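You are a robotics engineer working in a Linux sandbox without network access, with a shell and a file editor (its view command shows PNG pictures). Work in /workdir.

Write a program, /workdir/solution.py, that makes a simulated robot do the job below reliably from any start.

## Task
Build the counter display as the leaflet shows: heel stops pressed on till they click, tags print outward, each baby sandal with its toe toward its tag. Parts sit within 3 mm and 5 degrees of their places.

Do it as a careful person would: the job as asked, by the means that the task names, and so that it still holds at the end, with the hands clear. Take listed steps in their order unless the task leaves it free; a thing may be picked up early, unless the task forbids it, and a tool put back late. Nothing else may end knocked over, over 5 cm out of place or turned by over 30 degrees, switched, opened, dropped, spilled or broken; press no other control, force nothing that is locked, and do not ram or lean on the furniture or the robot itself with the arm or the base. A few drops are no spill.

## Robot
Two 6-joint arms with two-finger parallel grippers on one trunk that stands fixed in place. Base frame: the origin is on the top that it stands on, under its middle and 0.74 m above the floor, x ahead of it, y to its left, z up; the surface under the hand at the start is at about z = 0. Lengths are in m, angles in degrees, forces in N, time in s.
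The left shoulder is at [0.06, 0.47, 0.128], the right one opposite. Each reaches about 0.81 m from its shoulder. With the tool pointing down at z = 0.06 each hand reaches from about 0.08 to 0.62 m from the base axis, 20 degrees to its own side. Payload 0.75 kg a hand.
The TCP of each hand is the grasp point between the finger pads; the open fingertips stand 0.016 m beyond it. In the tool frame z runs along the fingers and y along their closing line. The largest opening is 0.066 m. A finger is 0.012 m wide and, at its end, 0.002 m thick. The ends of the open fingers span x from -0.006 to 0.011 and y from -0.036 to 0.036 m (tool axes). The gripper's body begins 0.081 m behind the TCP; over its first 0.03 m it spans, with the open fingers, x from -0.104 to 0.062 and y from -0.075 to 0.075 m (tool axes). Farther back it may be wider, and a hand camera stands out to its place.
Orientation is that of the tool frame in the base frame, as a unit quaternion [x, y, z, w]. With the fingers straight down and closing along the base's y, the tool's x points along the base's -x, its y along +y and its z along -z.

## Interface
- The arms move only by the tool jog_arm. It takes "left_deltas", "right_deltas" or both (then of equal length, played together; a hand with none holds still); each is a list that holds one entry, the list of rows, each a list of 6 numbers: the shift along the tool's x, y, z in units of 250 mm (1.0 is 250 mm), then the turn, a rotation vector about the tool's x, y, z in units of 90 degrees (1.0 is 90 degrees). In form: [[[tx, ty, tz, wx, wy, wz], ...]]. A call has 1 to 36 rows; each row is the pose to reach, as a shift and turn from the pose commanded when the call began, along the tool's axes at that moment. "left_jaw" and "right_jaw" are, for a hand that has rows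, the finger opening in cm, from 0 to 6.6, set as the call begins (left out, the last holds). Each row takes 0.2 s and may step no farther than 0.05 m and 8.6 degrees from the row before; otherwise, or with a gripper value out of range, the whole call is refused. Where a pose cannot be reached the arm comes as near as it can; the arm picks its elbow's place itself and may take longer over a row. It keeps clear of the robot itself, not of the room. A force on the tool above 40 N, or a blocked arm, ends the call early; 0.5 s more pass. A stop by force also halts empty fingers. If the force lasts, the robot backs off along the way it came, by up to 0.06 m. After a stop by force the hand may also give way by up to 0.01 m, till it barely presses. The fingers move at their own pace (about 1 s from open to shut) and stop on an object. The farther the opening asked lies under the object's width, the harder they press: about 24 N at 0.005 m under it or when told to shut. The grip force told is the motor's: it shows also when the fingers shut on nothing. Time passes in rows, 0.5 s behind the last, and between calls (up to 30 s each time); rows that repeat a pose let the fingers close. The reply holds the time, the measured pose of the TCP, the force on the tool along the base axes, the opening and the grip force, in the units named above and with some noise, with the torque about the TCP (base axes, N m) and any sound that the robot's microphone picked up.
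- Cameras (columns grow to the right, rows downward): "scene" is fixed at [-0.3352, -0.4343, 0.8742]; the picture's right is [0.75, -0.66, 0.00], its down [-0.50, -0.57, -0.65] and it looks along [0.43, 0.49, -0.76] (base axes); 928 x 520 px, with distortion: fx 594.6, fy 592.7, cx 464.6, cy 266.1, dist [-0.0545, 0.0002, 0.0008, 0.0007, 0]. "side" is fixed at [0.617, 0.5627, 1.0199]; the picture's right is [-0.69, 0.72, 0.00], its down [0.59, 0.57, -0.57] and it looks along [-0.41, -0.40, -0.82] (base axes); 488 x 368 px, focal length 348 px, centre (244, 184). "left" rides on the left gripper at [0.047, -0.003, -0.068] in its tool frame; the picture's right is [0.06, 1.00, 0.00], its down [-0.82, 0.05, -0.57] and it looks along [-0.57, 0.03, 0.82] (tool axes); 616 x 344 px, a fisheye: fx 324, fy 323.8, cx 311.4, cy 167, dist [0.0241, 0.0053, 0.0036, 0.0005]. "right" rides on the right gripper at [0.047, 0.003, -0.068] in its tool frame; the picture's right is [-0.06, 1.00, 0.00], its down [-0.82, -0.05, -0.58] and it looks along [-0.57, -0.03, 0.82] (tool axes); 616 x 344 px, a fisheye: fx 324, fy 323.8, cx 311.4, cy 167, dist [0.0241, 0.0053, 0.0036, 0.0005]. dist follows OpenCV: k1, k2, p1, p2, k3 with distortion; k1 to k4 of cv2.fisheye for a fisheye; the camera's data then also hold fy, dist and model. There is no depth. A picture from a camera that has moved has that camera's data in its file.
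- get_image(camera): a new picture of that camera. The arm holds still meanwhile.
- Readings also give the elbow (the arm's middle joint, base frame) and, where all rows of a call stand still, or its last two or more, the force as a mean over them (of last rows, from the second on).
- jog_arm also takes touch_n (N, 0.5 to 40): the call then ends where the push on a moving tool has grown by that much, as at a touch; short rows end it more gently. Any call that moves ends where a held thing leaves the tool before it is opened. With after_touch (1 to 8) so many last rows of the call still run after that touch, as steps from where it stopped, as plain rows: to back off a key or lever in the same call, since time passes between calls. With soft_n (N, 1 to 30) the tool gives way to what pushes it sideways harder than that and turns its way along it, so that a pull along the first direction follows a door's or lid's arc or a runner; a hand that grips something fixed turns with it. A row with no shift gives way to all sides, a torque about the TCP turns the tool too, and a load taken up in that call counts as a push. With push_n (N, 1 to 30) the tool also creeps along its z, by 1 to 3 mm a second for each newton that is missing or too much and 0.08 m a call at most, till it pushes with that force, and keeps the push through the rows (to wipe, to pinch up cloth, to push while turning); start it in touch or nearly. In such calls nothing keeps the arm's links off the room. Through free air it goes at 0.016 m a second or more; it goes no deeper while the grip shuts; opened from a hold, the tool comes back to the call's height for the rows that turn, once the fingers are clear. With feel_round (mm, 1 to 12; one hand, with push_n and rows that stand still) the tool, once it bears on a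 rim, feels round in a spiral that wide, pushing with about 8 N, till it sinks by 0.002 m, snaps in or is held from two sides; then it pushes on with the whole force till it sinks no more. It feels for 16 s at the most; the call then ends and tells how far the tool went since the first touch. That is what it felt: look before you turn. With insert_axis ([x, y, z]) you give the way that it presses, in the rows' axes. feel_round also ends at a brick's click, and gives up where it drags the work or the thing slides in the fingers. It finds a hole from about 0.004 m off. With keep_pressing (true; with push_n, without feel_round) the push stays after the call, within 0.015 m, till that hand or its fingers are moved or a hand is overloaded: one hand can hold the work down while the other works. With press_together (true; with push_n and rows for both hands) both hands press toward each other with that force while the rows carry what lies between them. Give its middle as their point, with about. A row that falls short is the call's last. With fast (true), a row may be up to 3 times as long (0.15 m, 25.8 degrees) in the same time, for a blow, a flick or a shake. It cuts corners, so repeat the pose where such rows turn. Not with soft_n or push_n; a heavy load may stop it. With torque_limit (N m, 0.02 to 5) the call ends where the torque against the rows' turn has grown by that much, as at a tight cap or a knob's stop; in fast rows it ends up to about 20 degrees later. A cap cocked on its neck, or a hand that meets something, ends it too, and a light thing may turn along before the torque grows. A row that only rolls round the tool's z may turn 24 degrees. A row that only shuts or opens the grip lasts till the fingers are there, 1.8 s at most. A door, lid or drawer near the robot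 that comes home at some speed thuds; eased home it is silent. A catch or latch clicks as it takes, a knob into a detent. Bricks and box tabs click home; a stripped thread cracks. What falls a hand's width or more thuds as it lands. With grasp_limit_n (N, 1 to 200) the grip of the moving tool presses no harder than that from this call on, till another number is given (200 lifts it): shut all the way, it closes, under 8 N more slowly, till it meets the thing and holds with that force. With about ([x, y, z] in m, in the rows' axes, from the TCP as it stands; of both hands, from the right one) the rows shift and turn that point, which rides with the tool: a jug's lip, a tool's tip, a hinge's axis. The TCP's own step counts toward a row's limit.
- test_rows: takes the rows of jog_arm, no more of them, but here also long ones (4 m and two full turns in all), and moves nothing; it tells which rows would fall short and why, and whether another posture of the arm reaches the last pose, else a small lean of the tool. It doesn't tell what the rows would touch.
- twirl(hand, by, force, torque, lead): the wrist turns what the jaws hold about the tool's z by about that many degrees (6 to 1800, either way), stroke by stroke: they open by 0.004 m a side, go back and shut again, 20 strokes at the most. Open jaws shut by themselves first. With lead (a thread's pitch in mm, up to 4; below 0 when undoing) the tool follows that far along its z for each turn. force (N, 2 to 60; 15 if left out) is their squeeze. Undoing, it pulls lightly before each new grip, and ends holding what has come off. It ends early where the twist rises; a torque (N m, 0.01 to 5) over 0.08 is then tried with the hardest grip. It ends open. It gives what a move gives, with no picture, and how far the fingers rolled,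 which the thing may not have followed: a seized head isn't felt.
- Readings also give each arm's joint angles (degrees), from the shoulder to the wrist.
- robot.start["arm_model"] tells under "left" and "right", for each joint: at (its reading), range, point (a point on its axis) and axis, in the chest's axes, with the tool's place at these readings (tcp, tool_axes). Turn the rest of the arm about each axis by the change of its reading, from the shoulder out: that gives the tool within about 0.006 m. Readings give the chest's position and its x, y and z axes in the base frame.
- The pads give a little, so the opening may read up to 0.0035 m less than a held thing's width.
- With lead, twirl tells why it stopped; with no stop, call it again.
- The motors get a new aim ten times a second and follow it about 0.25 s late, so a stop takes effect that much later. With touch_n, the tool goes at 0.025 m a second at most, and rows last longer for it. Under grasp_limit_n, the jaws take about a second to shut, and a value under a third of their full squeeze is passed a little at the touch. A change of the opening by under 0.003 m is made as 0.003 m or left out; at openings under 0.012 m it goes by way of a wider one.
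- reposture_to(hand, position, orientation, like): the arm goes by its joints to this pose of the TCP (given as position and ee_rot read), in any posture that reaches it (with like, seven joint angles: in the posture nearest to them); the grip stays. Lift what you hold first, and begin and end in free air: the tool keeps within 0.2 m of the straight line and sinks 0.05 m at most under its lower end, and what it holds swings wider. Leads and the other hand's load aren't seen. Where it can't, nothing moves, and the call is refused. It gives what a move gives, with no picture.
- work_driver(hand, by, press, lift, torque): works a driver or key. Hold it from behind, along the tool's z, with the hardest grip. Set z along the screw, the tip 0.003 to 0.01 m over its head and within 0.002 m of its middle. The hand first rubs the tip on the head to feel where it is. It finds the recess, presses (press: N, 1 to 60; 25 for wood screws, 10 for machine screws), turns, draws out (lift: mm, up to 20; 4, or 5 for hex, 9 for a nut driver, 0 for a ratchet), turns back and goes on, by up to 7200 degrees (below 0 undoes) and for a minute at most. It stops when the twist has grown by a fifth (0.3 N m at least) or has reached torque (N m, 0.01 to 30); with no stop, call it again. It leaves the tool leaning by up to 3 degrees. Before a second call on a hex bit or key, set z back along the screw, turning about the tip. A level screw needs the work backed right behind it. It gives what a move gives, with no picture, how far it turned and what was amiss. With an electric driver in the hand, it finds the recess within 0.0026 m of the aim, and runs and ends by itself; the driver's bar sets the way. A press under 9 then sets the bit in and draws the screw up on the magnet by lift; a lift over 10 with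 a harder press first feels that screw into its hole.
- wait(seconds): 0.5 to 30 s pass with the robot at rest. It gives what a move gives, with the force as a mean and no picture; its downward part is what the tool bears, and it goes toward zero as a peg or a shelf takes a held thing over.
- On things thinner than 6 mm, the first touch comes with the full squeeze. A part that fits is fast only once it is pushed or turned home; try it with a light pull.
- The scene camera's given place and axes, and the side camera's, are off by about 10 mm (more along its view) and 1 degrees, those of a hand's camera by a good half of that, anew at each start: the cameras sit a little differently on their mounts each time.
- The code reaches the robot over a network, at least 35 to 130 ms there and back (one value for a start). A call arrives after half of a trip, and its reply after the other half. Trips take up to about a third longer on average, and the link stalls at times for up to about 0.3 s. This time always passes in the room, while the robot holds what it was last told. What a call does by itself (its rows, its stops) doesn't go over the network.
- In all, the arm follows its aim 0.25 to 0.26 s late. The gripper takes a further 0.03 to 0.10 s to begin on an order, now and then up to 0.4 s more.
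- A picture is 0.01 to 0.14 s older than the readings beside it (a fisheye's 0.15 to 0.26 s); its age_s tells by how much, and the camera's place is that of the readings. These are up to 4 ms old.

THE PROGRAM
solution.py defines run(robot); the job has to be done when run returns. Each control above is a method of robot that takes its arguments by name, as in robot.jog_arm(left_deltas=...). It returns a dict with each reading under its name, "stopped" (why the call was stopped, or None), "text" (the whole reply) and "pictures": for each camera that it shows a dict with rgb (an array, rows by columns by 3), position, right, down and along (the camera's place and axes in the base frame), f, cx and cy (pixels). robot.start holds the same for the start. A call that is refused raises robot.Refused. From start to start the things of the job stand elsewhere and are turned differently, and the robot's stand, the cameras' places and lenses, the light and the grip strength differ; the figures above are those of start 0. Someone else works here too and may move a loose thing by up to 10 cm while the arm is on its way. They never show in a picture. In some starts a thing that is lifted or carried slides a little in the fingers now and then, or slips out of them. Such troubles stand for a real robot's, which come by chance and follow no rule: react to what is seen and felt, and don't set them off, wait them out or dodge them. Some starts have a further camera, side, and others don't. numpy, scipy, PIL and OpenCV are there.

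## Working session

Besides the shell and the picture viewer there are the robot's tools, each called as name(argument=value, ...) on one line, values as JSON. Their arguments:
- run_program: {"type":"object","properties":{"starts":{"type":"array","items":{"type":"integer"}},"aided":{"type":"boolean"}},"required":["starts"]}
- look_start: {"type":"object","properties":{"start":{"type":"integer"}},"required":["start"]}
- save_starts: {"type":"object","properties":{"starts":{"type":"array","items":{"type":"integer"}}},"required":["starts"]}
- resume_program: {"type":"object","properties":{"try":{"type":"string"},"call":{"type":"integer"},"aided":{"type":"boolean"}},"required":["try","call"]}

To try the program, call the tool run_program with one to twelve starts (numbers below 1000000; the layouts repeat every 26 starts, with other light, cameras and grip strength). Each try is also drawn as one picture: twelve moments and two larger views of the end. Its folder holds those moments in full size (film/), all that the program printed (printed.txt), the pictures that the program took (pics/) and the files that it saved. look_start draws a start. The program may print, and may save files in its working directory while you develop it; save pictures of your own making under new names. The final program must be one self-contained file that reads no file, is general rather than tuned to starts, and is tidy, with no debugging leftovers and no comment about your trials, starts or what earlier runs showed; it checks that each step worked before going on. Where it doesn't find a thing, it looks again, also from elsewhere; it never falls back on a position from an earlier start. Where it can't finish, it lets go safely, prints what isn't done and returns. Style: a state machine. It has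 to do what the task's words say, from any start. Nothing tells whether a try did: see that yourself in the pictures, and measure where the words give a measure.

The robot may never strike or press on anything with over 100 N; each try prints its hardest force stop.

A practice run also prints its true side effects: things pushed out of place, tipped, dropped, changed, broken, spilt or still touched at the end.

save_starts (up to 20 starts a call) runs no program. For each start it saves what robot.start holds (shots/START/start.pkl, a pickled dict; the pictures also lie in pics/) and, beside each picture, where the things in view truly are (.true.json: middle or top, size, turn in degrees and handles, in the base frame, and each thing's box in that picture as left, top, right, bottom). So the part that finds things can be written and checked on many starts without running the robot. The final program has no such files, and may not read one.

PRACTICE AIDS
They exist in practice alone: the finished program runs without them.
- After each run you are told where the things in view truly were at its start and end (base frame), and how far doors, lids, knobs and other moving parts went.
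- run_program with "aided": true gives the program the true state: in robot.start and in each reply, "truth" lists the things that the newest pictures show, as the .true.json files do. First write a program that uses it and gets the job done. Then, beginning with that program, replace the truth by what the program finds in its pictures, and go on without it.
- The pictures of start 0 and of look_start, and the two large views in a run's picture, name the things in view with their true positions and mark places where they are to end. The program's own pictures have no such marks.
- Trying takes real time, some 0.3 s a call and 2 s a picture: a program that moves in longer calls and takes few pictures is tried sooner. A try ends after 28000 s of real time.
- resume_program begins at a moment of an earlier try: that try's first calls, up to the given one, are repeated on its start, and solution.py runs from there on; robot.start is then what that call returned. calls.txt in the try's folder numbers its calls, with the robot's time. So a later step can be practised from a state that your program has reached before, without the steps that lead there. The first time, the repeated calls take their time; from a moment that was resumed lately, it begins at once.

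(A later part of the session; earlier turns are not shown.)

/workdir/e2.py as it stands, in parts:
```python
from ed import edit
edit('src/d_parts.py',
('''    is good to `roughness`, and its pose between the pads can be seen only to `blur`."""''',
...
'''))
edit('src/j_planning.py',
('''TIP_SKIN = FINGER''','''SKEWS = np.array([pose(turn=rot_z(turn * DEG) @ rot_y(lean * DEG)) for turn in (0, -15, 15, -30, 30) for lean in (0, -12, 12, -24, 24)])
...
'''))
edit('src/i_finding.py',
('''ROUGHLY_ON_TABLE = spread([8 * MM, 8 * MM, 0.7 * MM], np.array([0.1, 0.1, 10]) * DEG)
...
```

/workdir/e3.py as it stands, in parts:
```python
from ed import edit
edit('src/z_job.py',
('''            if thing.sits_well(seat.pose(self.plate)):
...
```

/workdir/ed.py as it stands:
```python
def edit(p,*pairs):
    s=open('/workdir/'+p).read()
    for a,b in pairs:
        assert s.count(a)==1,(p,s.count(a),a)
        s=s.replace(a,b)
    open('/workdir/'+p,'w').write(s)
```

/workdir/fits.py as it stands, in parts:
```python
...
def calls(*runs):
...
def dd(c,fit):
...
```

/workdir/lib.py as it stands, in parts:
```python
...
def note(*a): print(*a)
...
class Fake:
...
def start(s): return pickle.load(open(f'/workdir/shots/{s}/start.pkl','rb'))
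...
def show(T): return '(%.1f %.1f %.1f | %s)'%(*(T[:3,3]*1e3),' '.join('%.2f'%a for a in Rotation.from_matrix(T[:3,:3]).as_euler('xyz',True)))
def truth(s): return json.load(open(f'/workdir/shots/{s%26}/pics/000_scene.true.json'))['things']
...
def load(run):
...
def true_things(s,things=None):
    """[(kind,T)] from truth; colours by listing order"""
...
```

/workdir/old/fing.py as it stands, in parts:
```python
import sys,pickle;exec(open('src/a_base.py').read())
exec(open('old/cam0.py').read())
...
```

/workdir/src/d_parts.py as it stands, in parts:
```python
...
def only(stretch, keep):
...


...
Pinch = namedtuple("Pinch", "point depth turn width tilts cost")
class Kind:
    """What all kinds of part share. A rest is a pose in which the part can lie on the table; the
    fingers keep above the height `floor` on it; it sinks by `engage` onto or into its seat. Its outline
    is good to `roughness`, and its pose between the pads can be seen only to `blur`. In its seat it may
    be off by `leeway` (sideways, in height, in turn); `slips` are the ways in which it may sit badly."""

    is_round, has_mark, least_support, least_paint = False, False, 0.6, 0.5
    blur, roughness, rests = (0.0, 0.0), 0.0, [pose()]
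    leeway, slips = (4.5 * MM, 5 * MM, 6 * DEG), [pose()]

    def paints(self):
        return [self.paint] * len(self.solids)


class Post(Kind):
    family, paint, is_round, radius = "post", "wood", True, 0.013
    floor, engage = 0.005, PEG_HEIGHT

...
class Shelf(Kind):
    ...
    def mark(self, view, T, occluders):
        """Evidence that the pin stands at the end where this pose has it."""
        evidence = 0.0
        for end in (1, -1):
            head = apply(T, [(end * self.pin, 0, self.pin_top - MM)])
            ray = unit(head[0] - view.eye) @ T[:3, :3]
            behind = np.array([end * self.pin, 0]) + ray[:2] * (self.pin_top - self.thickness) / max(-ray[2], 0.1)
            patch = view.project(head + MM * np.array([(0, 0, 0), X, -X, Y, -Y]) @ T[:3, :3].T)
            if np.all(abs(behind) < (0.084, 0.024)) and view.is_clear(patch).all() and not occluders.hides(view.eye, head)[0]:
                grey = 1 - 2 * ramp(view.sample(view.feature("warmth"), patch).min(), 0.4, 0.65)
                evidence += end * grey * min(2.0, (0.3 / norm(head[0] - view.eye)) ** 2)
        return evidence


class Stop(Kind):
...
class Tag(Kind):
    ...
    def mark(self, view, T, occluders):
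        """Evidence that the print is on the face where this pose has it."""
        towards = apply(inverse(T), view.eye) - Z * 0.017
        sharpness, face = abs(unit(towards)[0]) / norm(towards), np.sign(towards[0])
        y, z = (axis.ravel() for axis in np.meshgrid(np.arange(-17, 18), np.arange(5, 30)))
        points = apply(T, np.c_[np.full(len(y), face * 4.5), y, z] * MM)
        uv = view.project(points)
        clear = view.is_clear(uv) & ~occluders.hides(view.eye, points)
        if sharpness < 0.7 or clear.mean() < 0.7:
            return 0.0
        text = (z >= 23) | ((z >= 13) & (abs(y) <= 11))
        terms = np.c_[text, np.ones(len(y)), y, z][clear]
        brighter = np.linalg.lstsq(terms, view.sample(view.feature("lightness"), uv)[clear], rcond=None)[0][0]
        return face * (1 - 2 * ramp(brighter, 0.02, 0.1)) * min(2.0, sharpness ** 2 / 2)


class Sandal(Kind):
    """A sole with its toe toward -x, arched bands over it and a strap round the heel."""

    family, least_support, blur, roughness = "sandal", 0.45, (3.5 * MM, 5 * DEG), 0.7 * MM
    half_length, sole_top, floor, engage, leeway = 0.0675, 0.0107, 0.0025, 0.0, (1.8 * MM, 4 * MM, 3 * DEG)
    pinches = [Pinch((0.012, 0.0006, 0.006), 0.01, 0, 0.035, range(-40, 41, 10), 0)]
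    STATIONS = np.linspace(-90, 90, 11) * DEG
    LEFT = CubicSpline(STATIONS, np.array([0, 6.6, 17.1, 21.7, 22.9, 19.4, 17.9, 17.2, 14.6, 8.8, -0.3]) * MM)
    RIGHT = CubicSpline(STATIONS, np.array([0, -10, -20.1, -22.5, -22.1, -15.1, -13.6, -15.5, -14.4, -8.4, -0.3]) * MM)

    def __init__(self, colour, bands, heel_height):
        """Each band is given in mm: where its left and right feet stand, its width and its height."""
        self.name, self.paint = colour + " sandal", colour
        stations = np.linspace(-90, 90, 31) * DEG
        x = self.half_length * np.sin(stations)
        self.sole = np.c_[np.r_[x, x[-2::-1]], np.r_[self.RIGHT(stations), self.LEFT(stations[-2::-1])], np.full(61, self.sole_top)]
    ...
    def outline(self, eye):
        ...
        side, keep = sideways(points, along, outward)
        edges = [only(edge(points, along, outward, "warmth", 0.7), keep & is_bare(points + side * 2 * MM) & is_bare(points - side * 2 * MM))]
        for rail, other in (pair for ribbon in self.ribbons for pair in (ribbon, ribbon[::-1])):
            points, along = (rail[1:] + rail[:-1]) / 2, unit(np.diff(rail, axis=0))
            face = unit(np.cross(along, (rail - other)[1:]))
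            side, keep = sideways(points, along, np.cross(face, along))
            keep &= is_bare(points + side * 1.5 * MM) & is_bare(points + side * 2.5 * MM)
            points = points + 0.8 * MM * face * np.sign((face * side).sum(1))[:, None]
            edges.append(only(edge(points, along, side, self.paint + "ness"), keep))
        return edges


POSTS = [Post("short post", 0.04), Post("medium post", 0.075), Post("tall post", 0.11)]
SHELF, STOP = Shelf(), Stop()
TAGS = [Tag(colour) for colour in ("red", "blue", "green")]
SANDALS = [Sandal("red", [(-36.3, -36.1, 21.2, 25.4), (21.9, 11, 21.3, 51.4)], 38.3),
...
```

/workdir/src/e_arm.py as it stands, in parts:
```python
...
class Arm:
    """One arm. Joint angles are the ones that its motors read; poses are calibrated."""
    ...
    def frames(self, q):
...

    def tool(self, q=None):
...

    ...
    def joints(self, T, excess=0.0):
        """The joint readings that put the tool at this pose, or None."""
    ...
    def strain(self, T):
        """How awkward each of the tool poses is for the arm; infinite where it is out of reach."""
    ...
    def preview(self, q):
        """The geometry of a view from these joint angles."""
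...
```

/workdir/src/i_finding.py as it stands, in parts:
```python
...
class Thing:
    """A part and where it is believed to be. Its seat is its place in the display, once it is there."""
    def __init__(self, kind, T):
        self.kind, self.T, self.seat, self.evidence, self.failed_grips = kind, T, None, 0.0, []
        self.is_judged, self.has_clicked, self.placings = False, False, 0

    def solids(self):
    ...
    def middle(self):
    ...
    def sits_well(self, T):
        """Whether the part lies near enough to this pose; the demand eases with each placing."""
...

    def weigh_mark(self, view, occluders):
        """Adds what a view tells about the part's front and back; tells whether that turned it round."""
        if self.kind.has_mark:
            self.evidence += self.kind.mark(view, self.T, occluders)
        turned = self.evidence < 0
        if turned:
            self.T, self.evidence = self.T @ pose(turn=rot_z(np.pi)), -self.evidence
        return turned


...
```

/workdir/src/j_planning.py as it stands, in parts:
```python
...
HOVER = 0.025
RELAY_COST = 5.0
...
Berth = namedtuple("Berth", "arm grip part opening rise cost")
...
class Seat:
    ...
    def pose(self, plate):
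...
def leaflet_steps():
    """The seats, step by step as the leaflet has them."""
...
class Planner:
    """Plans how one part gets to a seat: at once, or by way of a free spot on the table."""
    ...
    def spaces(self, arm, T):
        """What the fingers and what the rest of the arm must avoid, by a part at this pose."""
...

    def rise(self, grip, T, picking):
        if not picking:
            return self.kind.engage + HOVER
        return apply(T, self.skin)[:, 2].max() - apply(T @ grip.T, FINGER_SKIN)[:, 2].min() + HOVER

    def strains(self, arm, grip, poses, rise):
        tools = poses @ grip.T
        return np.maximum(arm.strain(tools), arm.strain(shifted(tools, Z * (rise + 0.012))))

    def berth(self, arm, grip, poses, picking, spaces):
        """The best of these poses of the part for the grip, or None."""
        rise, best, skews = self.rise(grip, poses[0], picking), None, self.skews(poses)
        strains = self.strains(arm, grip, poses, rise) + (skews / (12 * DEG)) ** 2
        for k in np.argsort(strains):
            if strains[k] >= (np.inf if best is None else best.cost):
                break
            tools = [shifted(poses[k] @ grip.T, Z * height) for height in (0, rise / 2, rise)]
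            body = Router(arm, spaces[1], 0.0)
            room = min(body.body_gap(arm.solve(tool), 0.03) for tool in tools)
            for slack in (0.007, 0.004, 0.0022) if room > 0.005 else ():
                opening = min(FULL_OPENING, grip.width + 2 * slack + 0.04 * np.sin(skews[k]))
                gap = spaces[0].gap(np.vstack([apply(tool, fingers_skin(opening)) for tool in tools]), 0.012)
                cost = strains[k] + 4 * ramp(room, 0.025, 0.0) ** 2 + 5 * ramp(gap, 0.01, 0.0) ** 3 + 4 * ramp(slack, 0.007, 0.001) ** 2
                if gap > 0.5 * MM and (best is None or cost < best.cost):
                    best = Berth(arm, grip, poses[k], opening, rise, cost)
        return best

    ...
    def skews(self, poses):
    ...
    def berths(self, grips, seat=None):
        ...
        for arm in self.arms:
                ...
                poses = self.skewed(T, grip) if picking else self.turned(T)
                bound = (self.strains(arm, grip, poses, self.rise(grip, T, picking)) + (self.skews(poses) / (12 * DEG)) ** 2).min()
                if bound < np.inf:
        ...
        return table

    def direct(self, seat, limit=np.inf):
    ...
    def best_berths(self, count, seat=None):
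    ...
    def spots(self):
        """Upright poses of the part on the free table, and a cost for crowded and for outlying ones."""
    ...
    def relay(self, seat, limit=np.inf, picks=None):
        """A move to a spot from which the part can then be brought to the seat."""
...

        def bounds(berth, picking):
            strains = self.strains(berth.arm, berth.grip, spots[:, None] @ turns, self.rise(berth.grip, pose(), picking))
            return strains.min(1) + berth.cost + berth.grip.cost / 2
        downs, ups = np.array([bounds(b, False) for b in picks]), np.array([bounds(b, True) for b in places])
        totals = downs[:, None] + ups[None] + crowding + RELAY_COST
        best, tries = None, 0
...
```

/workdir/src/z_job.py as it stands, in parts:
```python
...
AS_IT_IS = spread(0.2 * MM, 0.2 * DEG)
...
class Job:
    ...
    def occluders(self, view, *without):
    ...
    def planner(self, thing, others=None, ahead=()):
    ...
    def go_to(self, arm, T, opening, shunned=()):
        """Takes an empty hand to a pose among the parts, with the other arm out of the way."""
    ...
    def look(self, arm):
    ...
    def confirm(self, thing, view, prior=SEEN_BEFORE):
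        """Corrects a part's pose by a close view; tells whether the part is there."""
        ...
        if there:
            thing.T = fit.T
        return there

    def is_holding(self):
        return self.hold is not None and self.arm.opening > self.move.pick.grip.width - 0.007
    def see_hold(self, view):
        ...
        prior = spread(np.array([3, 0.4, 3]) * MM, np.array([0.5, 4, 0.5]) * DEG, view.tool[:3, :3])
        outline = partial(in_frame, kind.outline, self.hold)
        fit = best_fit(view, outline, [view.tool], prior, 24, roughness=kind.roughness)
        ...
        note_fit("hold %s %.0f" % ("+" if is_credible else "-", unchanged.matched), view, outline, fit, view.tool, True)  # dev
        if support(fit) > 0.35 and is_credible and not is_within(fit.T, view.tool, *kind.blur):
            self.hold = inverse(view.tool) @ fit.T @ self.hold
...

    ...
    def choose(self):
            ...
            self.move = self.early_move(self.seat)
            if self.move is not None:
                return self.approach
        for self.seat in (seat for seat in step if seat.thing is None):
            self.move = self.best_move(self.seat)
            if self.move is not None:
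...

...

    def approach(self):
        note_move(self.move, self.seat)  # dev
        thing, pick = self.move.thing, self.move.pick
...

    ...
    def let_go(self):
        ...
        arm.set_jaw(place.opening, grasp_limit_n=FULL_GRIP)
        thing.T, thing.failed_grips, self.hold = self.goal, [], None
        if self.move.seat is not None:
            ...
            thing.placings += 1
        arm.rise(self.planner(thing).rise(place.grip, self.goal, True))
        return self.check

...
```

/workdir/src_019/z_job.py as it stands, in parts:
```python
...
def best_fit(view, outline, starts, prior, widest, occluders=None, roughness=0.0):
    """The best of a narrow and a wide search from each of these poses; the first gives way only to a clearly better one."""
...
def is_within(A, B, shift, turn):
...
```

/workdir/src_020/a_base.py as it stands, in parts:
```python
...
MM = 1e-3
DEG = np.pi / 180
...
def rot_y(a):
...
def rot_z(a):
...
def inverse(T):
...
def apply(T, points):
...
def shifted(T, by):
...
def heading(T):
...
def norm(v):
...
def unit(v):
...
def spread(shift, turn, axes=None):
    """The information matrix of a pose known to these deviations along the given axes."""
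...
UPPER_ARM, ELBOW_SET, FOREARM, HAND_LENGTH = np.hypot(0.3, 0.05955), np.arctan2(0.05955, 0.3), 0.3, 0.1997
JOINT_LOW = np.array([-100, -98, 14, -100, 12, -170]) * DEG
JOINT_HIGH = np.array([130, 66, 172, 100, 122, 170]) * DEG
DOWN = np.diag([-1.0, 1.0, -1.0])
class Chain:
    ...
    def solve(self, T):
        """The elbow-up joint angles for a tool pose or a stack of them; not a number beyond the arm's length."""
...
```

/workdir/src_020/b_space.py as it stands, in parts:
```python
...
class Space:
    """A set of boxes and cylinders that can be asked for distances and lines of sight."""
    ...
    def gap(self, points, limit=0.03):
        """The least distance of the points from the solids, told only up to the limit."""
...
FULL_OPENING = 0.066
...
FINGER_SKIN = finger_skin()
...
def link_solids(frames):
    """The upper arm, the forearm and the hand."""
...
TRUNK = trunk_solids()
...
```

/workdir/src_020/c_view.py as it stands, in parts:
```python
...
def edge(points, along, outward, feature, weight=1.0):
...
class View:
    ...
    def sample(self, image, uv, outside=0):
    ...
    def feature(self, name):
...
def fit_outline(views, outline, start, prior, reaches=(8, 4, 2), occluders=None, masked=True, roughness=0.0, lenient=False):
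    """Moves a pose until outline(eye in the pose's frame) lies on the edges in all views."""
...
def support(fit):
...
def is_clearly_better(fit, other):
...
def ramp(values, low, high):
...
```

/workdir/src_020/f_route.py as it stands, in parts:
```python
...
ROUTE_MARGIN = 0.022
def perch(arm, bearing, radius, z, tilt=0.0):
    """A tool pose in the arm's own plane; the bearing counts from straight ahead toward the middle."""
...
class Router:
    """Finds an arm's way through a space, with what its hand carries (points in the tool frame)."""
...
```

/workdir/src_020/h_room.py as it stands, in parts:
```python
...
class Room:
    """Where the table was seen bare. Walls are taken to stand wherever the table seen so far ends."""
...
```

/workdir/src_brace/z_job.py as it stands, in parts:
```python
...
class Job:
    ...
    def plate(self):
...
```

```bash
cd /workdir && grep -n "Pinch((0.012" src_020/d_parts.py src_019/d_parts.py && python3 - <<'E'
from ed import edit
edit('src/d_parts.py',("""        return [self.paint] * len(self.solids)

""","""        return [self.paint] * len(self.solids)

    def held_outline(self, eye):
        return self.outline(eye)

"""),("""            edges.append(only(edge(points, along, side, self.paint + "ness"), keep))
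        return edges
""","""            edges.append(only(edge(points, along, side, self.paint + "ness"), keep))
        return edges

    def held_outline(self, eye):
        \"\"\"The soft sandal is narrower while it is squeezed.\"\"\"
        return [e._replace(points=e.points * self.SQUASH) for e in self.outline(eye / self.SQUASH)]
"""),("""    STATIONS = np.linspace(-90, 90, 11) * DEG
""","""    SQUASH = np.array([1, 0.86, 1])
    STATIONS = np.linspace(-90, 90, 11) * DEG
"""))
edit('src/z_job.py',("partial(in_frame, kind.outline, self.hold)","partial(in_frame, kind.held_outline, self.hold)"))
E
cat > t24.py <<'E'
exec(open('fits.py').read())
C=calls('019_*','02*')
S=[c for c in C if 'sandal' in c['kind'] and c['label'] in('confirm','verify','see_hold')]
for k,c in enumerate(S):
    if c['label']=='see_hold':
        if S[k-1]['label']!='see_hold':
            hold=c['hold'].copy()
            if '021' not in c['run']: hold=hold@pose((0,float(sys.argv[1])*MM,0))
            print()
        elif S[k-1]['view']==c['view']: continue
        view=c['v']();kind=c['k']
        prior = spread(np.array([3, 0.4, 3]) * MM, np.array([0.5, 4, 0.5]) * DEG, view.tool[:3, :3])
        outline = partial(in_frame, kind.held_outline, hold)
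        fit = best_fit(view, outline, [view.tool], prior, 24, roughness=kind.roughness)
        if support(fit) < 0.75:
            starts = [view.tool @ pose((x * 0.004, 0, z * 0.004), rot_y(a * 7 * DEG)) for x, z, a in np.r_[np.eye(3), -np.eye(3)]]
            fit = best_fit(view, outline, [view.tool] + starts, prior, 24, roughness=kind.roughness)
        unchanged = fit_outline([view], outline, view.tool, AS_IT_IS if 0 else spread(0.2 * MM, 0.2 * DEG), (2,), roughness=kind.roughness, lenient=True)
        d=dd(c,fit)
        print(k,kind.name[:3],'%.0f|%.0f/%.0f'%(unchanged.matched,fit.matched,fit.expected),'%.1f %.1f %.1f %.1f'%tuple(d[[0,1,2,4]]),'CLEAR' if is_clearly_better(fit,unchanged) else '',end='; ')
E
python3 t24.py 1.7
```

```text
src_020/d_parts.py:185:    pinches = [Pinch((0.012, 0.0022, 0.006), 0.01, 0, 0.035, range(-40, 41, 10), 0)]
src_019/d_parts.py:183:    pinches = [Pinch((0.012, 0.0022, 0.006), 0.01, 0, 0.035, range(-40, 41, 10), 0)]

1 red 47|46/59 0.3 0.0 -0.3 0.3 ; 3 red 44|47/58 0.1 -0.0 -0.2 0.3 ; 5 red 42|45/61 0.2 0.0 -0.2 0.4 ; 
9 red 49|52/59 0.1 -0.1 0.3 0.1 ; 11 red 49|50/59 0.1 -0.2 0.2 0.2 ; 
15 red 50|55/61 -0.1 -0.0 -0.0 0.1 ; 17 red 46|47/61 -0.1 -0.0 0.0 0.0 ; 
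21 red 53|54/59 0.1 -0.1 0.1 0.1 ; 23 red 51|55/59 0.2 -0.1 0.0 0.2 ; 
27 blu 56|61/77 0.6 0.1 -0.7 1.1 ; 29 blu 42|53/78 0.6 0.2 -0.7 1.0 CLEAR; 
33 blu 27|48/80 1.1 -0.0 0.4 -0.3 CLEAR; 35 blu 23|55/82 1.0 -0.4 0.3 -0.8 CLEAR; 
39 blu 60|58/86 0.2 0.3 -0.8 0.4 ; 41 blu 62|65/87 0.3 0.2 -0.8 0.6 ; 
45 gre 41|43/58 0.6 -0.3 -0.2 -0.1 ; 47 gre 44|47/58 0.8 -0.3 -0.2 -0.0 ; 
51 gre 45|49/64 -0.3 -0.4 -0.1 -0.9 ; 53 gre 39|43/62 0.0 -0.3 -0.2 -0.5 ; 
57 gre 45|48/64 -0.5 0.2 0.1 -0.5 ; 59 gre 34|41/63 0.1 -0.1 -0.4 0.3 ; 
63 red 53|55/68 0.4 0.2 -0.0 0.5 ; 65 red 54|55/67 0.5 0.2 -0.1 0.5 ; 67 red 52|55/67 0.6 0.2 -0.1 0.5 ; 69 red 52|53/67 0.5 0.2 -0.1 0.5 ; 
73 red 47|50/69 0.1 0.1 0.2 -0.3 ; 75 red 42|44/69 0.0 0.1 0.3 -0.4 ; 
79 blu 89|91/106 1.1 0.2 -1.0 0.2 ; 81 blu 70|75/108 1.2 0.2 -1.1 0.3 ; 
85 blu 58|60/78 -0.2 0.1 0.0 -0.2 ; 87 blu 58|58/78 -0.5 0.1 0.5 -0.6 ; 
91 gre 47|54/72 -0.5 -0.5 0.3 -1.3 ; 93 gre 39|43/73 -0.7 -0.3 0.3 -1.4 ; 
97 red 50|52/58 -0.3 0.1 0.1 0.4 ; 99 red 47|50/57 -0.2 0.2 0.1 0.4 ; 
103 red 32|32/41 -0.3 -0.2 0.5 -0.3 ; 105 red 12|20/37 1.7 -0.2 0.8 -0.1 CLEAR; 107 red 13|21/36 1.8 -0.2 0.7 0.0 CLEAR; 
111 red 16|35/46 -1.6 -0.1 2.1 -1.1 CLEAR; 113 red 11|35/43 -1.6 -0.1 2.1 -1.0 CLEAR; 
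117 blu 61|67/82 -0.7 0.0 -0.0 -0.4 ; 119 blu 23|46/80 1.4 0.2 -2.9 0.5 CLEAR; 
123 gre 31|58/70 0.2 -0.2 -0.4 -2.9 CLEAR; 125 gre 27|52/67 3.3 -0.3 -0.8 -2.9 CLEAR; 
129 gre 30|47/72 0.8 0.0 -1.1 -0.4 CLEAR; 131 gre 25|42/69 1.4 0.1 -1.6 -0.2 CLEAR; 
135 gre 37|53/71 -0.9 -0.3 -1.2 0.1 CLEAR; 137 gre 34|49/70 -1.0 -0.3 -1.1 0.0 CLEAR; 
141 red 21|29/52 -3.0 -0.0 2.1 -3.4 CLEAR; 143 red 16|28/54 2.7 0.1 -0.7 -3.5 CLEAR; 
148 red 36|42/65 0.0 -0.4 -0.7 0.2 ; 150 red 34|44/65 0.2 -0.3 -1.0 0.3 CLEAR; 152 red 37|42/66 0.1 -0.2 -0.9 0.5 ; 154 red 34|42/63 0.2 -0.3 -0.9 0.6 CLEAR; 156 red 34|40/65 0.1 -0.3 -0.8 0.5 ; 158 red 34|40/64 0.1 -0.3 -0.9 0.5 ; 
162 red 47|48/57 0.1 0.4 0.5 -0.5 ; 164 red 46|46/56 0.0 0.4 0.6 -0.5 ; 
168 blu 6|42/71 2.9 0.2 -2.7 -7.6 CLEAR; 170 blu 10|45/71 3.5 0.3 -3.5 -6.9 CLEAR; 172 blu 12|51/75 3.1 0.2 -2.9 -7.7 CLEAR; 174 blu 10|51/75 3.0 0.3 -2.6 -7.8 CLEAR; 
178 blu 54|50/67 0.3 0.3 -0.6 0.2 ; 180 blu 49|52/66 0.5 0.3 -1.0 0.5 ; 
184 gre 56|56/71 0.4 0.0 -0.2 -0.8 ; 186 gre 52|52/71 0.1 -0.1 0.0 -0.8 ; 
190 gre 54|53/73 0.1 0.1 -0.3 0.2 ; 192 gre 53|54/73 -0.7 -0.0 0.3 -0.2 ; 
```

```bash
cd /workdir && python3 - <<'E'
from ed import edit
edit('src/d_parts.py',
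("""    is good to `roughness`, and its pose between the pads can be seen only to `blur`. In its seat it may
    be off by `leeway` (sideways, in height, in turn); `slips` are the ways in which it may sit badly.\"\"\"
""","""    is good to `roughness`. In its seat it may be off by `leeway` (sideways, in height, in turn); `slips`
    are the ways in which it may sit badly.\"\"\"
"""),
("    blur, roughness, rests = (0.0, 0.0), 0.0, [pose()]\n","    roughness, rests = 0.0, [pose()]\n"),
("""    family, least_support, blur, roughness = "sandal", 0.45, (3.5 * MM, 5 * DEG), 0.7 * MM""","""    family, least_support, roughness = "sandal", 0.45, 0.7 * MM"""),
("Pinch((0.012, 0.0006, 0.006)","Pinch((0.012, 0.0012, 0.006)"),
("""        \"\"\"Evidence that the pin stands at the end where this pose has it.\"\"\"
        evidence = 0.0
""","""        \"\"\"Evidence that the pin stands at the end where this pose has it, and the most that this view could give.\"\"\"
        evidence = clarity = 0.0
"""),
("""                grey = 1 - 2 * ramp(view.sample(view.feature("warmth"), patch).min(), 0.4, 0.65)
                evidence += end * grey * min(2.0, (0.3 / norm(head[0] - view.eye)) ** 2)
        return evidence
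""","""                grey = 1 - 2 * ramp(view.sample(view.feature("warmth"), patch).min(), 0.4, 0.65)
                weight = min(2.0, (0.3 / norm(head[0] - view.eye)) ** 2)
                evidence, clarity = evidence + end * grey * weight, clarity + weight
        return evidence, clarity
"""),
("""        \"\"\"Evidence that the print is on the face where this pose has it.\"\"\"
        towards = apply(inverse(T), view.eye) - Z * 0.017
        sharpness, face = abs(unit(towards)[0]) / norm(towards), np.sign(towards[0])
""","""        \"\"\"Evidence that the print is on the face where this pose has it, and the most that this view could give.\"\"\"
        towards = apply(inverse(T), view.eye) - Z * 0.017
        frontal, face = abs(unit(towards)[0]), np.sign(towards[0])
        clarity = min(2.0, (frontal / norm(towards)) ** 2 / 2) * ramp(frontal, 0.25, 0.45)
"""),
("""        if sharpness < 0.7 or clear.mean() < 0.7:
            return 0.0
""","""        if clarity < 0.2 or clear.mean() < 0.7:
            return 0.0, 0.0
"""),
("""        return face * (1 - 2 * ramp(brighter, 0.02, 0.1)) * min(2.0, sharpness ** 2 / 2)
""","""        return face * (1 - 2 * ramp(brighter, 0.02, 0.1)) * clarity, clarity
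"""))
edit('src/i_finding.py',("self.evidence += self.kind.mark(view, self.T, occluders)","self.evidence += self.kind.mark(view, self.T, occluders)[0]"),
("self.is_judged, self.has_clicked, self.placings = False, False, 0","self.is_judged, self.has_clicked, self.placings, self.studies = False, False, 0, 0"))
edit('src/z_job.py',(" and is_credible and not is_within(fit.T, view.tool, *kind.blur):"," and is_credible:"))
E
cat > t25.py <<'E'
exec(open('fits.py').read())
C=calls('019_*','02*')
last=None
for c in C:
    if c['k'].has_mark and c['label'] in('confirm','verify','see_hold') and (c['run'],c['view'],c['label'])!=last:
        last=(c['run'],c['view'],c['label']);v=c['v']();T=c['fit'].T@c['hold'] if c['label']=='see_hold' else c['fit'].T
        if c['label']=='confirm': print('\n',c['run'][-4:],c['view'],c['kind'],end=': ')
        e,cl=c['k'].mark(v,T,c['space'] or Space([]));print(c['label'][-4:],'%.1f/%.1f'%(e,cl),end=' ')
E
python3 t25.py | awk '{print substr($0,1,150)}' | uniq | head -90
```

```text
 art5 58 shelf: firm 0.0/0.0 hold 0.0/0.0 hold 0.0/0.0 rify 0.0/0.0 
 art5 62 shelf: firm 2.0/2.0 hold 0.0/0.0 hold 0.0/0.0 rify 2.0/2.0 
 art5 66 shelf: firm 2.0/2.0 hold 2.0/2.0 hold 0.0/0.0 rify 2.0/2.0 rify 2.0/2.0 rify 0.0/0.0 rify 0.0/0.0 
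 art5 97 red tag: firm 1.1/1.1 hold 2.0/2.0 hold 2.0/2.0 
 art5 100 red tag: firm 1.0/1.0 
 art5 101 red tag: firm 0.0/0.0 hold 1.0/1.0 hold 1.0/1.0 hold 1.3/1.3 rify 0.2/0.2 
 art5 106 blue tag: firm 2.0/2.0 hold 2.0/2.0 hold 2.0/2.0 rify 2.0/2.0 
 art5 110 green tag: firm 2.0/2.0 hold 2.0/2.0 hold 2.0/2.0 rify 2.0/2.0 
 art6 66 shelf: firm 0.0/0.0 hold 0.0/0.0 hold 0.0/0.0 hold 0.0/0.0 rify 0.0/0.0 
 art6 71 shelf: firm 0.0/0.0 hold 0.0/0.0 hold 0.0/0.0 rify 0.0/0.0 
 art6 75 shelf: firm 2.0/2.0 hold 0.0/0.0 hold 0.0/0.0 rify 2.0/2.0 rify 0.0/0.0 rify 0.0/0.0 rify 0.0/0.0 
 art6 105 red tag: firm 0.5/0.5 hold 1.5/1.5 hold 1.4/1.4 
 art6 108 red tag: firm 0.0/0.0 
 art6 109 red tag: firm 0.0/0.0 hold 0.5/0.5 hold 0.5/0.5 rify 0.0/0.0 
 art6 113 blue tag: firm 0.0/0.0 hold 2.0/2.0 hold 2.0/2.0 hold 0.7/2.0 hold -2.0/2.0 hold -2.0/2.0 hold -2.0/2.0 hold -2.0/2.0 hold -2.0/2.0 hold -2.
 art6 127 blue tag: firm 2.0/2.0 
 art6 128 blue tag: firm 0.0/0.0 
 art6 131 blue tag: firm 0.0/0.0 
 art6 134 blue tag: firm 0.0/0.0 
 art6 137 blue tag: firm 0.0/0.0 
 art6 140 blue tag: firm 0.0/0.0 
 art6 143 blue tag: firm 0.0/0.0 
 art6 146 blue tag: firm 0.0/0.0 
 art6 149 blue tag: firm 0.0/0.0 
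 art6 152 blue tag: firm 0.0/0.0 
 art6 155 blue tag: firm 0.0/0.0 
 art6 158 blue tag: firm 0.0/0.0 
 art6 161 blue tag: firm 0.0/0.0 
 art6 164 blue tag: firm 0.0/0.0 
 t108 58 shelf: firm 0.0/0.0 hold 0.0/0.0 hold 0.0/0.0 rify 0.0/0.0 
 t108 62 shelf: firm 0.0/0.0 hold 0.0/0.0 hold 0.0/0.0 hold 0.0/0.0 rify 0.0/0.0 
 t108 67 shelf: firm 0.0/0.0 hold 0.0/0.0 hold 0.0/0.0 
 t108 70 shelf: firm 0.0/0.0 
 t108 71 shelf: firm 0.0/0.0 hold 0.0/0.0 hold 0.0/0.0 rify 0.0/0.0 rify 0.0/0.0 rify 0.0/0.0 rify 0.0/0.0 
 t108 96 shelf: firm 0.0/0.0 hold 0.0/0.0 hold 0.0/0.0 hold 0.0/0.0 rify 0.0/0.0 
 t108 101 red tag: firm 0.0/0.0 hold 0.0/0.0 hold 0.0/0.0 
 t108 104 red tag: firm 0.0/0.0 
 t108 105 red tag: firm 0.0/0.0 hold 0.6/0.6 hold 0.6/0.6 rify 0.0/0.0 
 t108 109 blue tag: firm 0.0/0.0 hold 0.0/0.0 hold 0.0/0.0 rify 0.0/0.0 
 t110 62 shelf: firm 0.0/0.0 hold 0.0/0.0 hold 0.0/0.0 rify 0.0/0.0 
 t110 66 shelf: firm 0.0/0.0 hold 0.0/0.0 hold 0.0/0.0 rify 0.0/0.0 
 t110 70 shelf: firm 2.0/2.0 hold 0.0/0.0 hold 0.0/0.0 hold 0.0/0.0 hold 0.0/0.0 
 t110 76 shelf: firm 2.0/2.0 
 t111 62 shelf: firm 0.0/0.0 hold 0.0/0.0 hold 0.0/0.0 rify 0.0/0.0 
 t111 66 shelf: firm 2.0/2.0 hold 0.0/0.0 hold 0.0/0.0 rify 2.0/2.0 
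 t111 70 shelf: firm 0.0/0.0 hold 0.0/0.0 hold 0.0/0.0 rify 0.0/0.0 rify 2.0/2.0 rify 2.0/2.0 rify 0.0/0.0 
 t111 103 red tag: firm 0.0/0.0 hold 0.0/0.0 hold 0.0/0.0 
 t111 106 red tag: firm 0.0/0.0 
 t111 107 red tag: firm 1.8/1.8 hold 2.0/2.0 hold 2.0/2.0 rify 2.0/2.0 
 t111 111 blue tag: firm 0.0/0.0 hold 1.0/1.0 hold 1.0/1.0 
 t111 114 blue tag: firm 0.0/0.0 
 t111 115 blue tag: firm 0.0/0.0 hold 0.0/0.0 hold 0.0/0.0 
 t111 118 blue tag: firm 0.0/0.0 
 t111 119 blue tag: firm 0.0/0.0 hold 0.0/0.0 hold 0.0/0.0 rify 0.0/0.0 
 t111 123 green tag: firm 0.0/0.0 hold 2.0/2.0 hold 2.0/2.0 rify 2.0/2.0 
 t113 38 blue tag: firm 2.0/2.0 hold 1.7/2.0 hold 2.0/2.0 
 t113 41 blue tag: firm 2.0/2.0 
 t113 69 shelf: firm 0.0/0.0 hold 0.0/0.0 hold 0.0/0.0 rify 0.0/0.0 
 t113 73 shelf: firm 0.0/0.0 hold 0.0/0.0 hold 0.0/0.0 rify 0.0/0.0 
 t113 77 shelf: firm 2.0/2.0 hold 0.0/0.0 hold 0.0/0.0 
 t113 80 shelf: firm 2.0/2.0 
 t113 81 shelf: firm 0.0/0.0 hold 0.0/0.0 hold 0.0/0.0 rify 0.0/0.0 rify 0.0/0.0 rify 2.0/2.0 rify 2.0/2.0 
 t113 111 red tag: firm 2.0/2.0 hold 2.0/2.0 hold 2.0/2.0 rify 1.7/1.7 
 t113 115 blue tag: firm 0.0/0.0 hold 0.0/0.0 hold 0.0/0.0 rify 0.0/0.0 
 t113 119 green tag: firm 0.9/0.9 hold 2.0/2.0 hold 2.0/2.0 
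 t113 122 green tag: firm 1.1/1.1 
 t113 123 green tag: firm 2.0/2.0 hold 2.0/2.0 hold 2.0/2.0 rify 2.0/2.0 
 t108 0 green tag: firm 0.0/0.0 
 t108 1 green tag: firm 0.0/0.0 hold 0.0/0.0 hold 0.0/0.0 
 t108 4 green tag: firm 0.0/0.0 
 t108 5 green tag: firm 0.0/0.0 hold 0.0/0.0 hold 0.0/0.0 rify 0.0/0.0 
```

```bash
cd /workdir && python3 - <<'E'
from ed import edit
edit('src/z_job.py',
("""            thing.T = fit.T
            if thing.sits_well(T):
""","""            thing.T = fit.T
            thing.weigh_mark(view, occluders)
            if thing.sits_well(T):
"""),
("""            if self.move is not None:
                return self.approach
        self.spot = self.plate[:3, 3]
""","""            if self.move is not None:
                return self.study if self.move.thing.needs_study() else self.approach
        self.spot = self.plate[:3, 3]
"""),
("""    def approach(self):
""","""    def study(self):
        \"\"\"Takes a closer look at a part whose front and back are still in doubt.\"\"\"
        thing, options = self.move.thing, []
        thing.studies, self.spot = thing.studies + 1, thing.middle()
        random = np.random.default_rng(thing.studies)
        for arm in self.arms:
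            router = Router(arm, self.planner(thing).spaces(arm, thing.T)[1] + thing.solids(), FULL_OPENING)
            for yaw, tilt, distance in random.uniform((-np.pi, -0.6, 0.17), (np.pi, 0.6, 0.32), (200, 3)):
                R = rot_z(yaw) @ rot_y(tilt) @ DOWN
                T = pose(self.spot - R @ apply(arm.mount, Z * distance), R)
                if arm.strain(T) < 3 and router.gap(arm.solve(T)) > ROUTE_MARGIN:
                    view = arm.preview(arm.solve(T))
                    clarity = thing.kind.mark(view, thing.T, self.occluders(view, thing))[1]
                    options += [(clarity - 0.1 * arm.strain(T), arm, T)] * bool(clarity > 0.5)
        note("STUDY", thing.kind.name, thing.evidence, len(options))  # dev
        if options:
            _, arm, T = max(options, key=lambda option: option[0])
            self.go_to(arm, T, FULL_OPENING)
            view = self.look(arm)
            if self.confirm(thing, view):
                thing.weigh_mark(view, self.occluders(view, thing))
        return self.choose

    def approach(self):
"""),
("thing.T, thing.failed_grips, self.hold = self.goal, [], None","thing.T, thing.failed_grips, thing.studies, self.hold = self.goal, [], 0, None"))
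edit('src/i_finding.py',("""    def weigh_mark(""","""    def needs_study(self):
        return self.kind.has_mark and self.evidence < 1.9 and self.studies < 2

    def weigh_mark("""))
edit('src/b_space.py' if 0 else 'src/a_base.py',("JOINT_LOW = np.array([-100, -98, 14,","JOINT_LOW = np.array([-100, -98, 21,"))
E
grep -n "JOINT_LOW = " src/*.py; ls t*.py | xargs grep -l "Planner\|planner"
```

```text
src/a_base.py:114:JOINT_LOW = np.array([-100, -98, 21, -100, 12, -170]) * DEG
t4.py
```

```bash
cd /workdir && cat t4.py; cat dev/recorder.py
```

```text
exec(open('lib.py').read())
KINDS={k.name:k for k in POSTS+[SHELF,STOP]+TAGS+SANDALS}
def tilt(b): return round(np.degrees(np.arccos(-(b.part@b.grip.T)[2,2])))
for run in (SURVEYS if len(sys.argv)<2 else sys.argv[1:]):
    log,extra,_=load(run);arms=[Arm(Fake(log[0][2]),n) for n in('left','right')]
    for a in arms:
        if len(extra['faults'][a.name])==21: a.calibrate(extra['faults'][a.name])
    things=[Thing(KINDS[n],T) for n,T in pickle.load(open(f'runs/{run}/found.pkl','rb'))];P=extra['plate']
    room=Room();room.back,room.left,room.right=P[0,3]+.44,P[1,3]+.73,P[1,3]-.73;room.leaflet=extra.get('leaflet')
    if room.leaflet is None: room.leaflet=P@pose((.328,0,0))
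    fixed={a:room.solids()+TRUNK+link_solids(o.frames(o.joints(perch(o,12*DEG,.28,.28)))) for a,o in zip(arms,arms[::-1])}
    out=[];t0=time.time()
    for step in leaflet_steps():
        for seat in step:
            for rep in range(3):
                pl=[Planner(arms,t,[o for o in things if o is not t],fixed,P) for t in things if t.kind is seat.kind and t.seat is None]
                best=None
                for p in pl: best=p.direct(seat,best.cost if best else np.inf) or best
                if best is None or best.cost>RELAY_COST+2:
                    for p in pl: best=p.relay(seat,best.cost if best else np.inf) or best
                if best is None: out.append('FAIL '+seat.name);t=pl[0].thing;t.T=seat.pose(P);t.seat=seat;seat.thing=t;break
                out.append('%s%s:%s%d(%.0f+%.0f)'%('' if best.seat else '~',seat.kind.family[:2],best.pick.arm.name[0],tilt(best.pick),best.pick.cost,best.place.cost))
                best.thing.T=best.place.part
                if best.seat: best.thing.seat=seat;seat.thing=best.thing;break
    print(run,show(P)[:14],'%.0fs'%(time.time()-t0),' '.join(out))
import pickle, traceback, time as _time, os, re, copy
np.set_printoptions(precision=1, suppress=True, linewidth=200)
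RESUME=None;STOP_AFTER=None;VERBOSE=False
def show(T): return '(%.1f %.1f %.1f | %s)'%(*(T[:3,3]*1e3),' '.join('%.1f'%a for a in Rotation.from_matrix(T[:3,:3]).as_euler('xyz',True)))
class Recorder:
    def __init__(s, robot):
        s.robot=robot; s.Refused=robot.Refused; s.start=robot.start; s.log=[('start',{},s.slim(robot.start))]; s.extra={'views':[],'shapes':[],'fits':[],'calls':[]}; s.t=0; s.notes=open('notes.txt','w'); s.count=0; s.base=0
    def slim(s, r):
        r=dict(r); r['pictures']={k:{a:b for a,b in p.items() if a!='rgb'} for k,p in r.get('pictures',{}).items()}; return r
    def __getattr__(s, name):
        f=getattr(s.robot,name)
        def call(**k):
            r=f(**k); s.log.append((name,k,s.slim(r))); s.t=r.get('t',s.t)
            if r.get('stopped') or heard(r): note('  !',name,r.get('stopped'),heard(r))
            return r
        return call
    def save(s): pickle.dump((s.log,s.extra),open('log.pkl','wb'))
def heard(r): return ' '.join(l for l in r.get('text','').splitlines() if re.search('sound|heard|click|thud',l))
def note(*a): print('%d t%.0f'%(len(REC.log)-1+REC.base,REC.t),*a,file=REC.notes,flush=True)
def note_view(v):
    v.index=len(REC.extra['views']);REC.extra['views'].append((len(REC.log)-1,v.arm.name,v.q,''));REC.extra['shapes'].append([tuple(s) for s in v.robot_shape])
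def note_fit(label,view,outline,fit,T0,local=False):
    d=difference(fit.T,T0)
    if local: d=np.r_[d[:3]@T0[:3,:3],d[3:]@T0[:3,:3]]
    note('  %s v%d %.0f/%.0f'%(label,view.index,fit.matched,fit.expected),d/np.repeat([MM,DEG],3))
    REC.extra['fits'].append((label,view.index,view.project(apply(fit.T,np.vstack([e.points for e in outline(apply(inverse(fit.T),view.eye))])))))
def note_move(m,seat):
    tl=lambda b:round(np.degrees(np.arccos(min(1,-(b.part@b.grip.T)[2,2]))))
    note('MOVE',m.thing.kind.name,show(m.thing.T),'->',seat.name if m.seat else 'relay '+show(m.place.part),m.pick.arm.name,'tilt',tl(m.pick),tl(m.place),'open %.0f'%(m.pick.opening*1e3),'cost %.1f %.1f'%(m.pick.cost,m.place.cost))
KINDS={k.name:k for k in POSTS+[SHELF,STOP]+TAGS+SANDALS}
class Pk(pickle.Pickler):
    def persistent_id(s,o):
        if isinstance(o,Kind): return o.name
        if o is REC: return 'REC'
        if isinstance(o,type) and o.__name__ in globals() and globals()[o.__name__] is o and o.__module__==Job.__module__: return 'class '+o.__name__
class Un(pickle.Unpickler):
    def persistent_load(s,k): return REC if k=='REC' else globals()[k[6:]] if k.startswith('class ') else KINDS[k]
def checkpoint(job):
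    os.makedirs('cp',exist_ok=True);keep=job.views;job.views=[]
    try: Pk(open('cp/%d.pkl'%(len(REC.log)-1+REC.base),'wb')).dump(job)
    finally: job.views=keep
    REC.extra.update(plate=job.plate,faults={a.name:a.fault for a in job.arms},leaflet=job.room.leaflet,things=[(t.kind.name,t.T) for t in job.things])
    REC.save()
    if STOP_AFTER is not None and sum(s.is_done() for s in job.seats)>=STOP_AFTER: raise KeyboardInterrupt
_bf=best_fit
def best_fit(view,outline,starts,prior,widest,occluders=None,roughness=0.0):
    fit=_bf(view,outline,starts,prior,widest,occluders,roughness);f=__import__('sys')._getframe(1);L=f.f_locals;job=L['self'];who=L.get('thing') or L.get('seat') or job.seat
    REC.extra['calls'].append(dict(label=f.f_code.co_name,kind=who.kind.name if who else 'shelf',view=view.index,tool=view.tool,T=view.T,opening=view.opening,starts=starts,prior=prior,widest=widest,occ=occluders and [tuple(s) for s in occluders.solids],fit=tuple(fit),hold=job.hold,grip=job.move and job.move.pick.grip.T,outline=getattr(outline,'__name__',''),call=len(REC.log)-1));return fit
_init=Job.__init__
def _restore(job,robot):
    if RESUME is None: return _init(job,robot)
    old=Un(open('/workdir/runs/%s/cp/%d.pkl'%RESUME,'rb')).load();REC.base=RESUME[1]
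    job.__dict__.update(old.__dict__)
    for t in job.things: t.__dict__.setdefault('placings',0)
Job.__init__=_restore
_run=run
def run(robot):
    global REC
    REC=Recorder(robot)
    try: _run(REC)
    except KeyboardInterrupt: pass
    except Exception: traceback.print_exc(file=__import__('sys').stdout);note(traceback.format_exc())
    note('END cpu %.0f'%_time.process_time());REC.save()
```

```bash
cd /workdir && python3 - <<'E'
from ed import edit
edit('src/j_planning.py',
("""    def rise(self, grip, T, picking):
        if not picking:
            return self.kind.engage + HOVER
        return apply(T, self.skin)[:, 2].max() - apply(T @ grip.T, FINGER_SKIN)[:, 2].min() + HOVER

    def strains(self, arm, grip, poses, rise):
        tools = poses @ grip.T
        return np.maximum(arm.strain(tools), arm.strain(shifted(tools, Z * (rise + 0.012))))
""","""    def clearance(self, grip, T):
        \"\"\"How far the fingers go straight up to be well over the part.\"\"\"
        return apply(T, self.skin)[:, 2].max() - apply(T @ grip.T, FINGER_SKIN)[:, 2].min() + HOVER

    def strains(self, arm, grip, poses, T):
        tools = poses @ grip.T
        return np.maximum(arm.strain(tools), arm.strain(shifted(tools, Z * (self.clearance(grip, T) + 0.005))))
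"""),
("""        rise, best, skews = self.rise(grip, poses[0], picking), None, self.skews(poses)
        strains = self.strains(arm, grip, poses, rise) + (skews / (12 * DEG)) ** 2
""","""        rise, best, skews = self.clearance(grip, poses[0]), None, self.skews(poses)
        strains = self.strains(arm, grip, poses, poses[0]) + (skews / (12 * DEG)) ** 2
"""),
("best = Berth(arm, grip, poses[k], opening, rise, cost)","best = Berth(arm, grip, poses[k], opening, rise if picking else self.kind.engage + HOVER, cost)"),
("self.strains(arm, grip, poses, self.rise(grip, T, picking))","self.strains(arm, grip, poses, T)"),
("""        def bounds(berth, picking):
            strains = self.strains(berth.arm, berth.grip, spots[:, None] @ turns, self.rise(berth.grip, pose(), picking))
            return strains.min(1) + berth.cost + berth.grip.cost / 2
        downs, ups = np.array([bounds(b, False) for b in picks]), np.array([bounds(b, True) for b in places])
""","""        def bounds(berth):
            return self.strains(berth.arm, berth.grip, spots[:, None] @ turns, pose()).min(1) + berth.cost + berth.grip.cost / 2
        downs, ups = (np.array([bounds(berth) for berth in berths]) for berths in (picks, places))
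"""))
edit('src/z_job.py',("self.planner(thing).rise(place.grip, self.goal, True)","self.planner(thing).clearance(place.grip, self.goal)"))
edit('dev/recorder.py',("t.__dict__.setdefault('placings',0)","t.__dict__.setdefault('placings',0);t.__dict__.setdefault('studies',0)"))
E
cat > t4.py <<'E'
"""offline planning over the true layouts"""
exec(open('lib.py').read())
def tilt(b): return round(np.degrees(np.arccos(min(1,-(b.part@b.grip.T)[2,2]))))
for s in map(int,sys.argv[1:]):
    st=start(s);arms=[Arm(Fake(st),n) for n in('left','right')]
    seen={}
    for f in glob.glob(f'shots/{s}/pics/*.true.json'):
        for t in json.load(open(f))['things']: seen[(t['name'],tuple(np.round(t['centre'],3)))]=t
    tr=truth(s);things=[Thing(k,T) for k,T in true_things(s)]
    p=[t for t in seen.values() if 'plate' in t['name']][0];P=pose(np.array(p['centre'])*[1,1,0],rot_z((p['yaw']+90)*DEG))
    room=Room();room.back,room.left,room.right=P[0,3]+.44,P[1,3]+.73,P[1,3]-.73;room.leaflet=P@pose((.328,0,0))
    fixed={a:room.solids()+TRUNK+link_solids(o.frames(o.joints(perch(o,12*DEG,.28,.28)))) for a,o in zip(arms,arms[::-1])}
    out=[];t0=time.time();n=0
    for step in leaflet_steps():
        for seat in step:
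            if not any(t.kind is seat.kind and t.seat is None for t in things):
                t=Thing(seat.kind,seat.pose(P));b=Planner(arms,t,things,fixed,P).best_berths(1,seat);things.append(t);t.seat=seat;seat.thing=t
                if not b or b[0].cost>5: out.append('SEAT %s %s'%(seat.name,b and b[0].cost))
                continue
            for rep in range(3):
                pl=[Planner(arms,t,[o for o in things if o is not t],fixed,P) for t in things if t.kind is seat.kind and t.seat is None]
                best=None
                for p in pl: best=p.direct(seat,best.cost if best else np.inf) or best
                if best is None or best.cost>RELAY_COST+2:
                    for p in pl: best=p.relay(seat,best.cost if best else np.inf) or best
                if best is None: out.append('FAIL %s %s pick %d place %d'%(seat.name,show(pl[0].thing.T),len(pl[0].best_berths(1)),len(pl[0].best_berths(1,seat))));t=pl[0].thing;t.T=seat.pose(P);t.seat=seat;seat.thing=t;break
                n+=best.seat is None
                if max(best.pick.cost,best.place.cost)>4.5: out.append('%s%s%d:%s%d(%.0f+%.0f)'%('' if best.seat else '~',seat.kind.family[:2],seat.column,best.pick.arm.name[0],tilt(best.pick),best.pick.cost,best.place.cost))
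                best.thing.T=best.place.part
                if best.seat: best.thing.seat=seat;seat.thing=best.thing;break
    print(s,show(P)[:13],'%.0f'%np.degrees(heading(P)),'%.0fs'%(time.time()-t0),'relays',n,' '.join(out),flush=True)
E
(python3 t4.py $(seq 0 12) > v/p1.txt 2>&1 & python3 t4.py $(seq 13 25) > v/p2.txt 2>&1; wait); cat v/p1.txt v/p2.txt
```

```text
Traceback (most recent call last):
  File "/workdir/t4.py", line 10, in <module>
    p=[t for t in seen.values() if 'plate' in t['name']][0];P=pose(np.array(p['centre'])*[1,1,0],rot_z((p['yaw']+90)*DEG))
      ~~~~~~~~~~~~~~~~~~~~~~~~~~~~~~~~~~~~~~~~~~~~~~~~~~^^^
IndexError: list index out of range
Traceback (most recent call last):
  File "/workdir/t4.py", line 10, in <module>
    p=[t for t in seen.values() if 'plate' in t['name']][0];P=pose(np.array(p['centre'])*[1,1,0],rot_z((p['yaw']+90)*DEG))
      ~~~~~~~~~~~~~~~~~~~~~~~~~~~~~~~~~~~~~~~~~~~~~~~~~~^^^
IndexError: list index out of range
```

```bash
cd /workdir && python3 - <<'E'
import json,glob
for f in sorted(glob.glob('shots/0/pics/*.true.json')):
    print(f,[(t['name'],t.get('centre'),t.get('yaw')) for t in json.load(open(f))['things'] if 'post' not in t['name'] and 'shelf' not in t['name'] and 'tag' not in t['name'] and 'sandal' not in t['name']])
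E
grep -n "plate" runs/020_start108/notes.txt | head -3; ls shots | head -40 | tr '\n' ' '
```

```text
shots/0/pics/000_left.true.json [('heel stop', [0.38, -0.223, 0.011], 16.0)]
shots/0/pics/000_right.true.json [('heel stop', [0.38, -0.223, 0.011], 16.0)]
shots/0/pics/000_scene.true.json [('heel stop', [0.38, -0.223, 0.011], 16.0)]
shots/0/pics/000_side.true.json [('heel stop', [0.38, -0.223, 0.011], 16.0)]
1:108 t200 stock missing [] plate (304.5 -3.3 -0.0 | -0.0 -0.0 -0.0) 34
375:647 t1039   plate v117 100/101 [ 1.1 -0.5 -0.2 -0.1 -0.1  0.6]
388:669 t1081   plate v124 100/100 [ 1.  -0.2 -0.  -0.1 -0.   0.6]
0 1 10 11 12 13 14 15 16 17 18 19 2 20 21 22 23 24 25 3 4 5 6 7 8 9 
```

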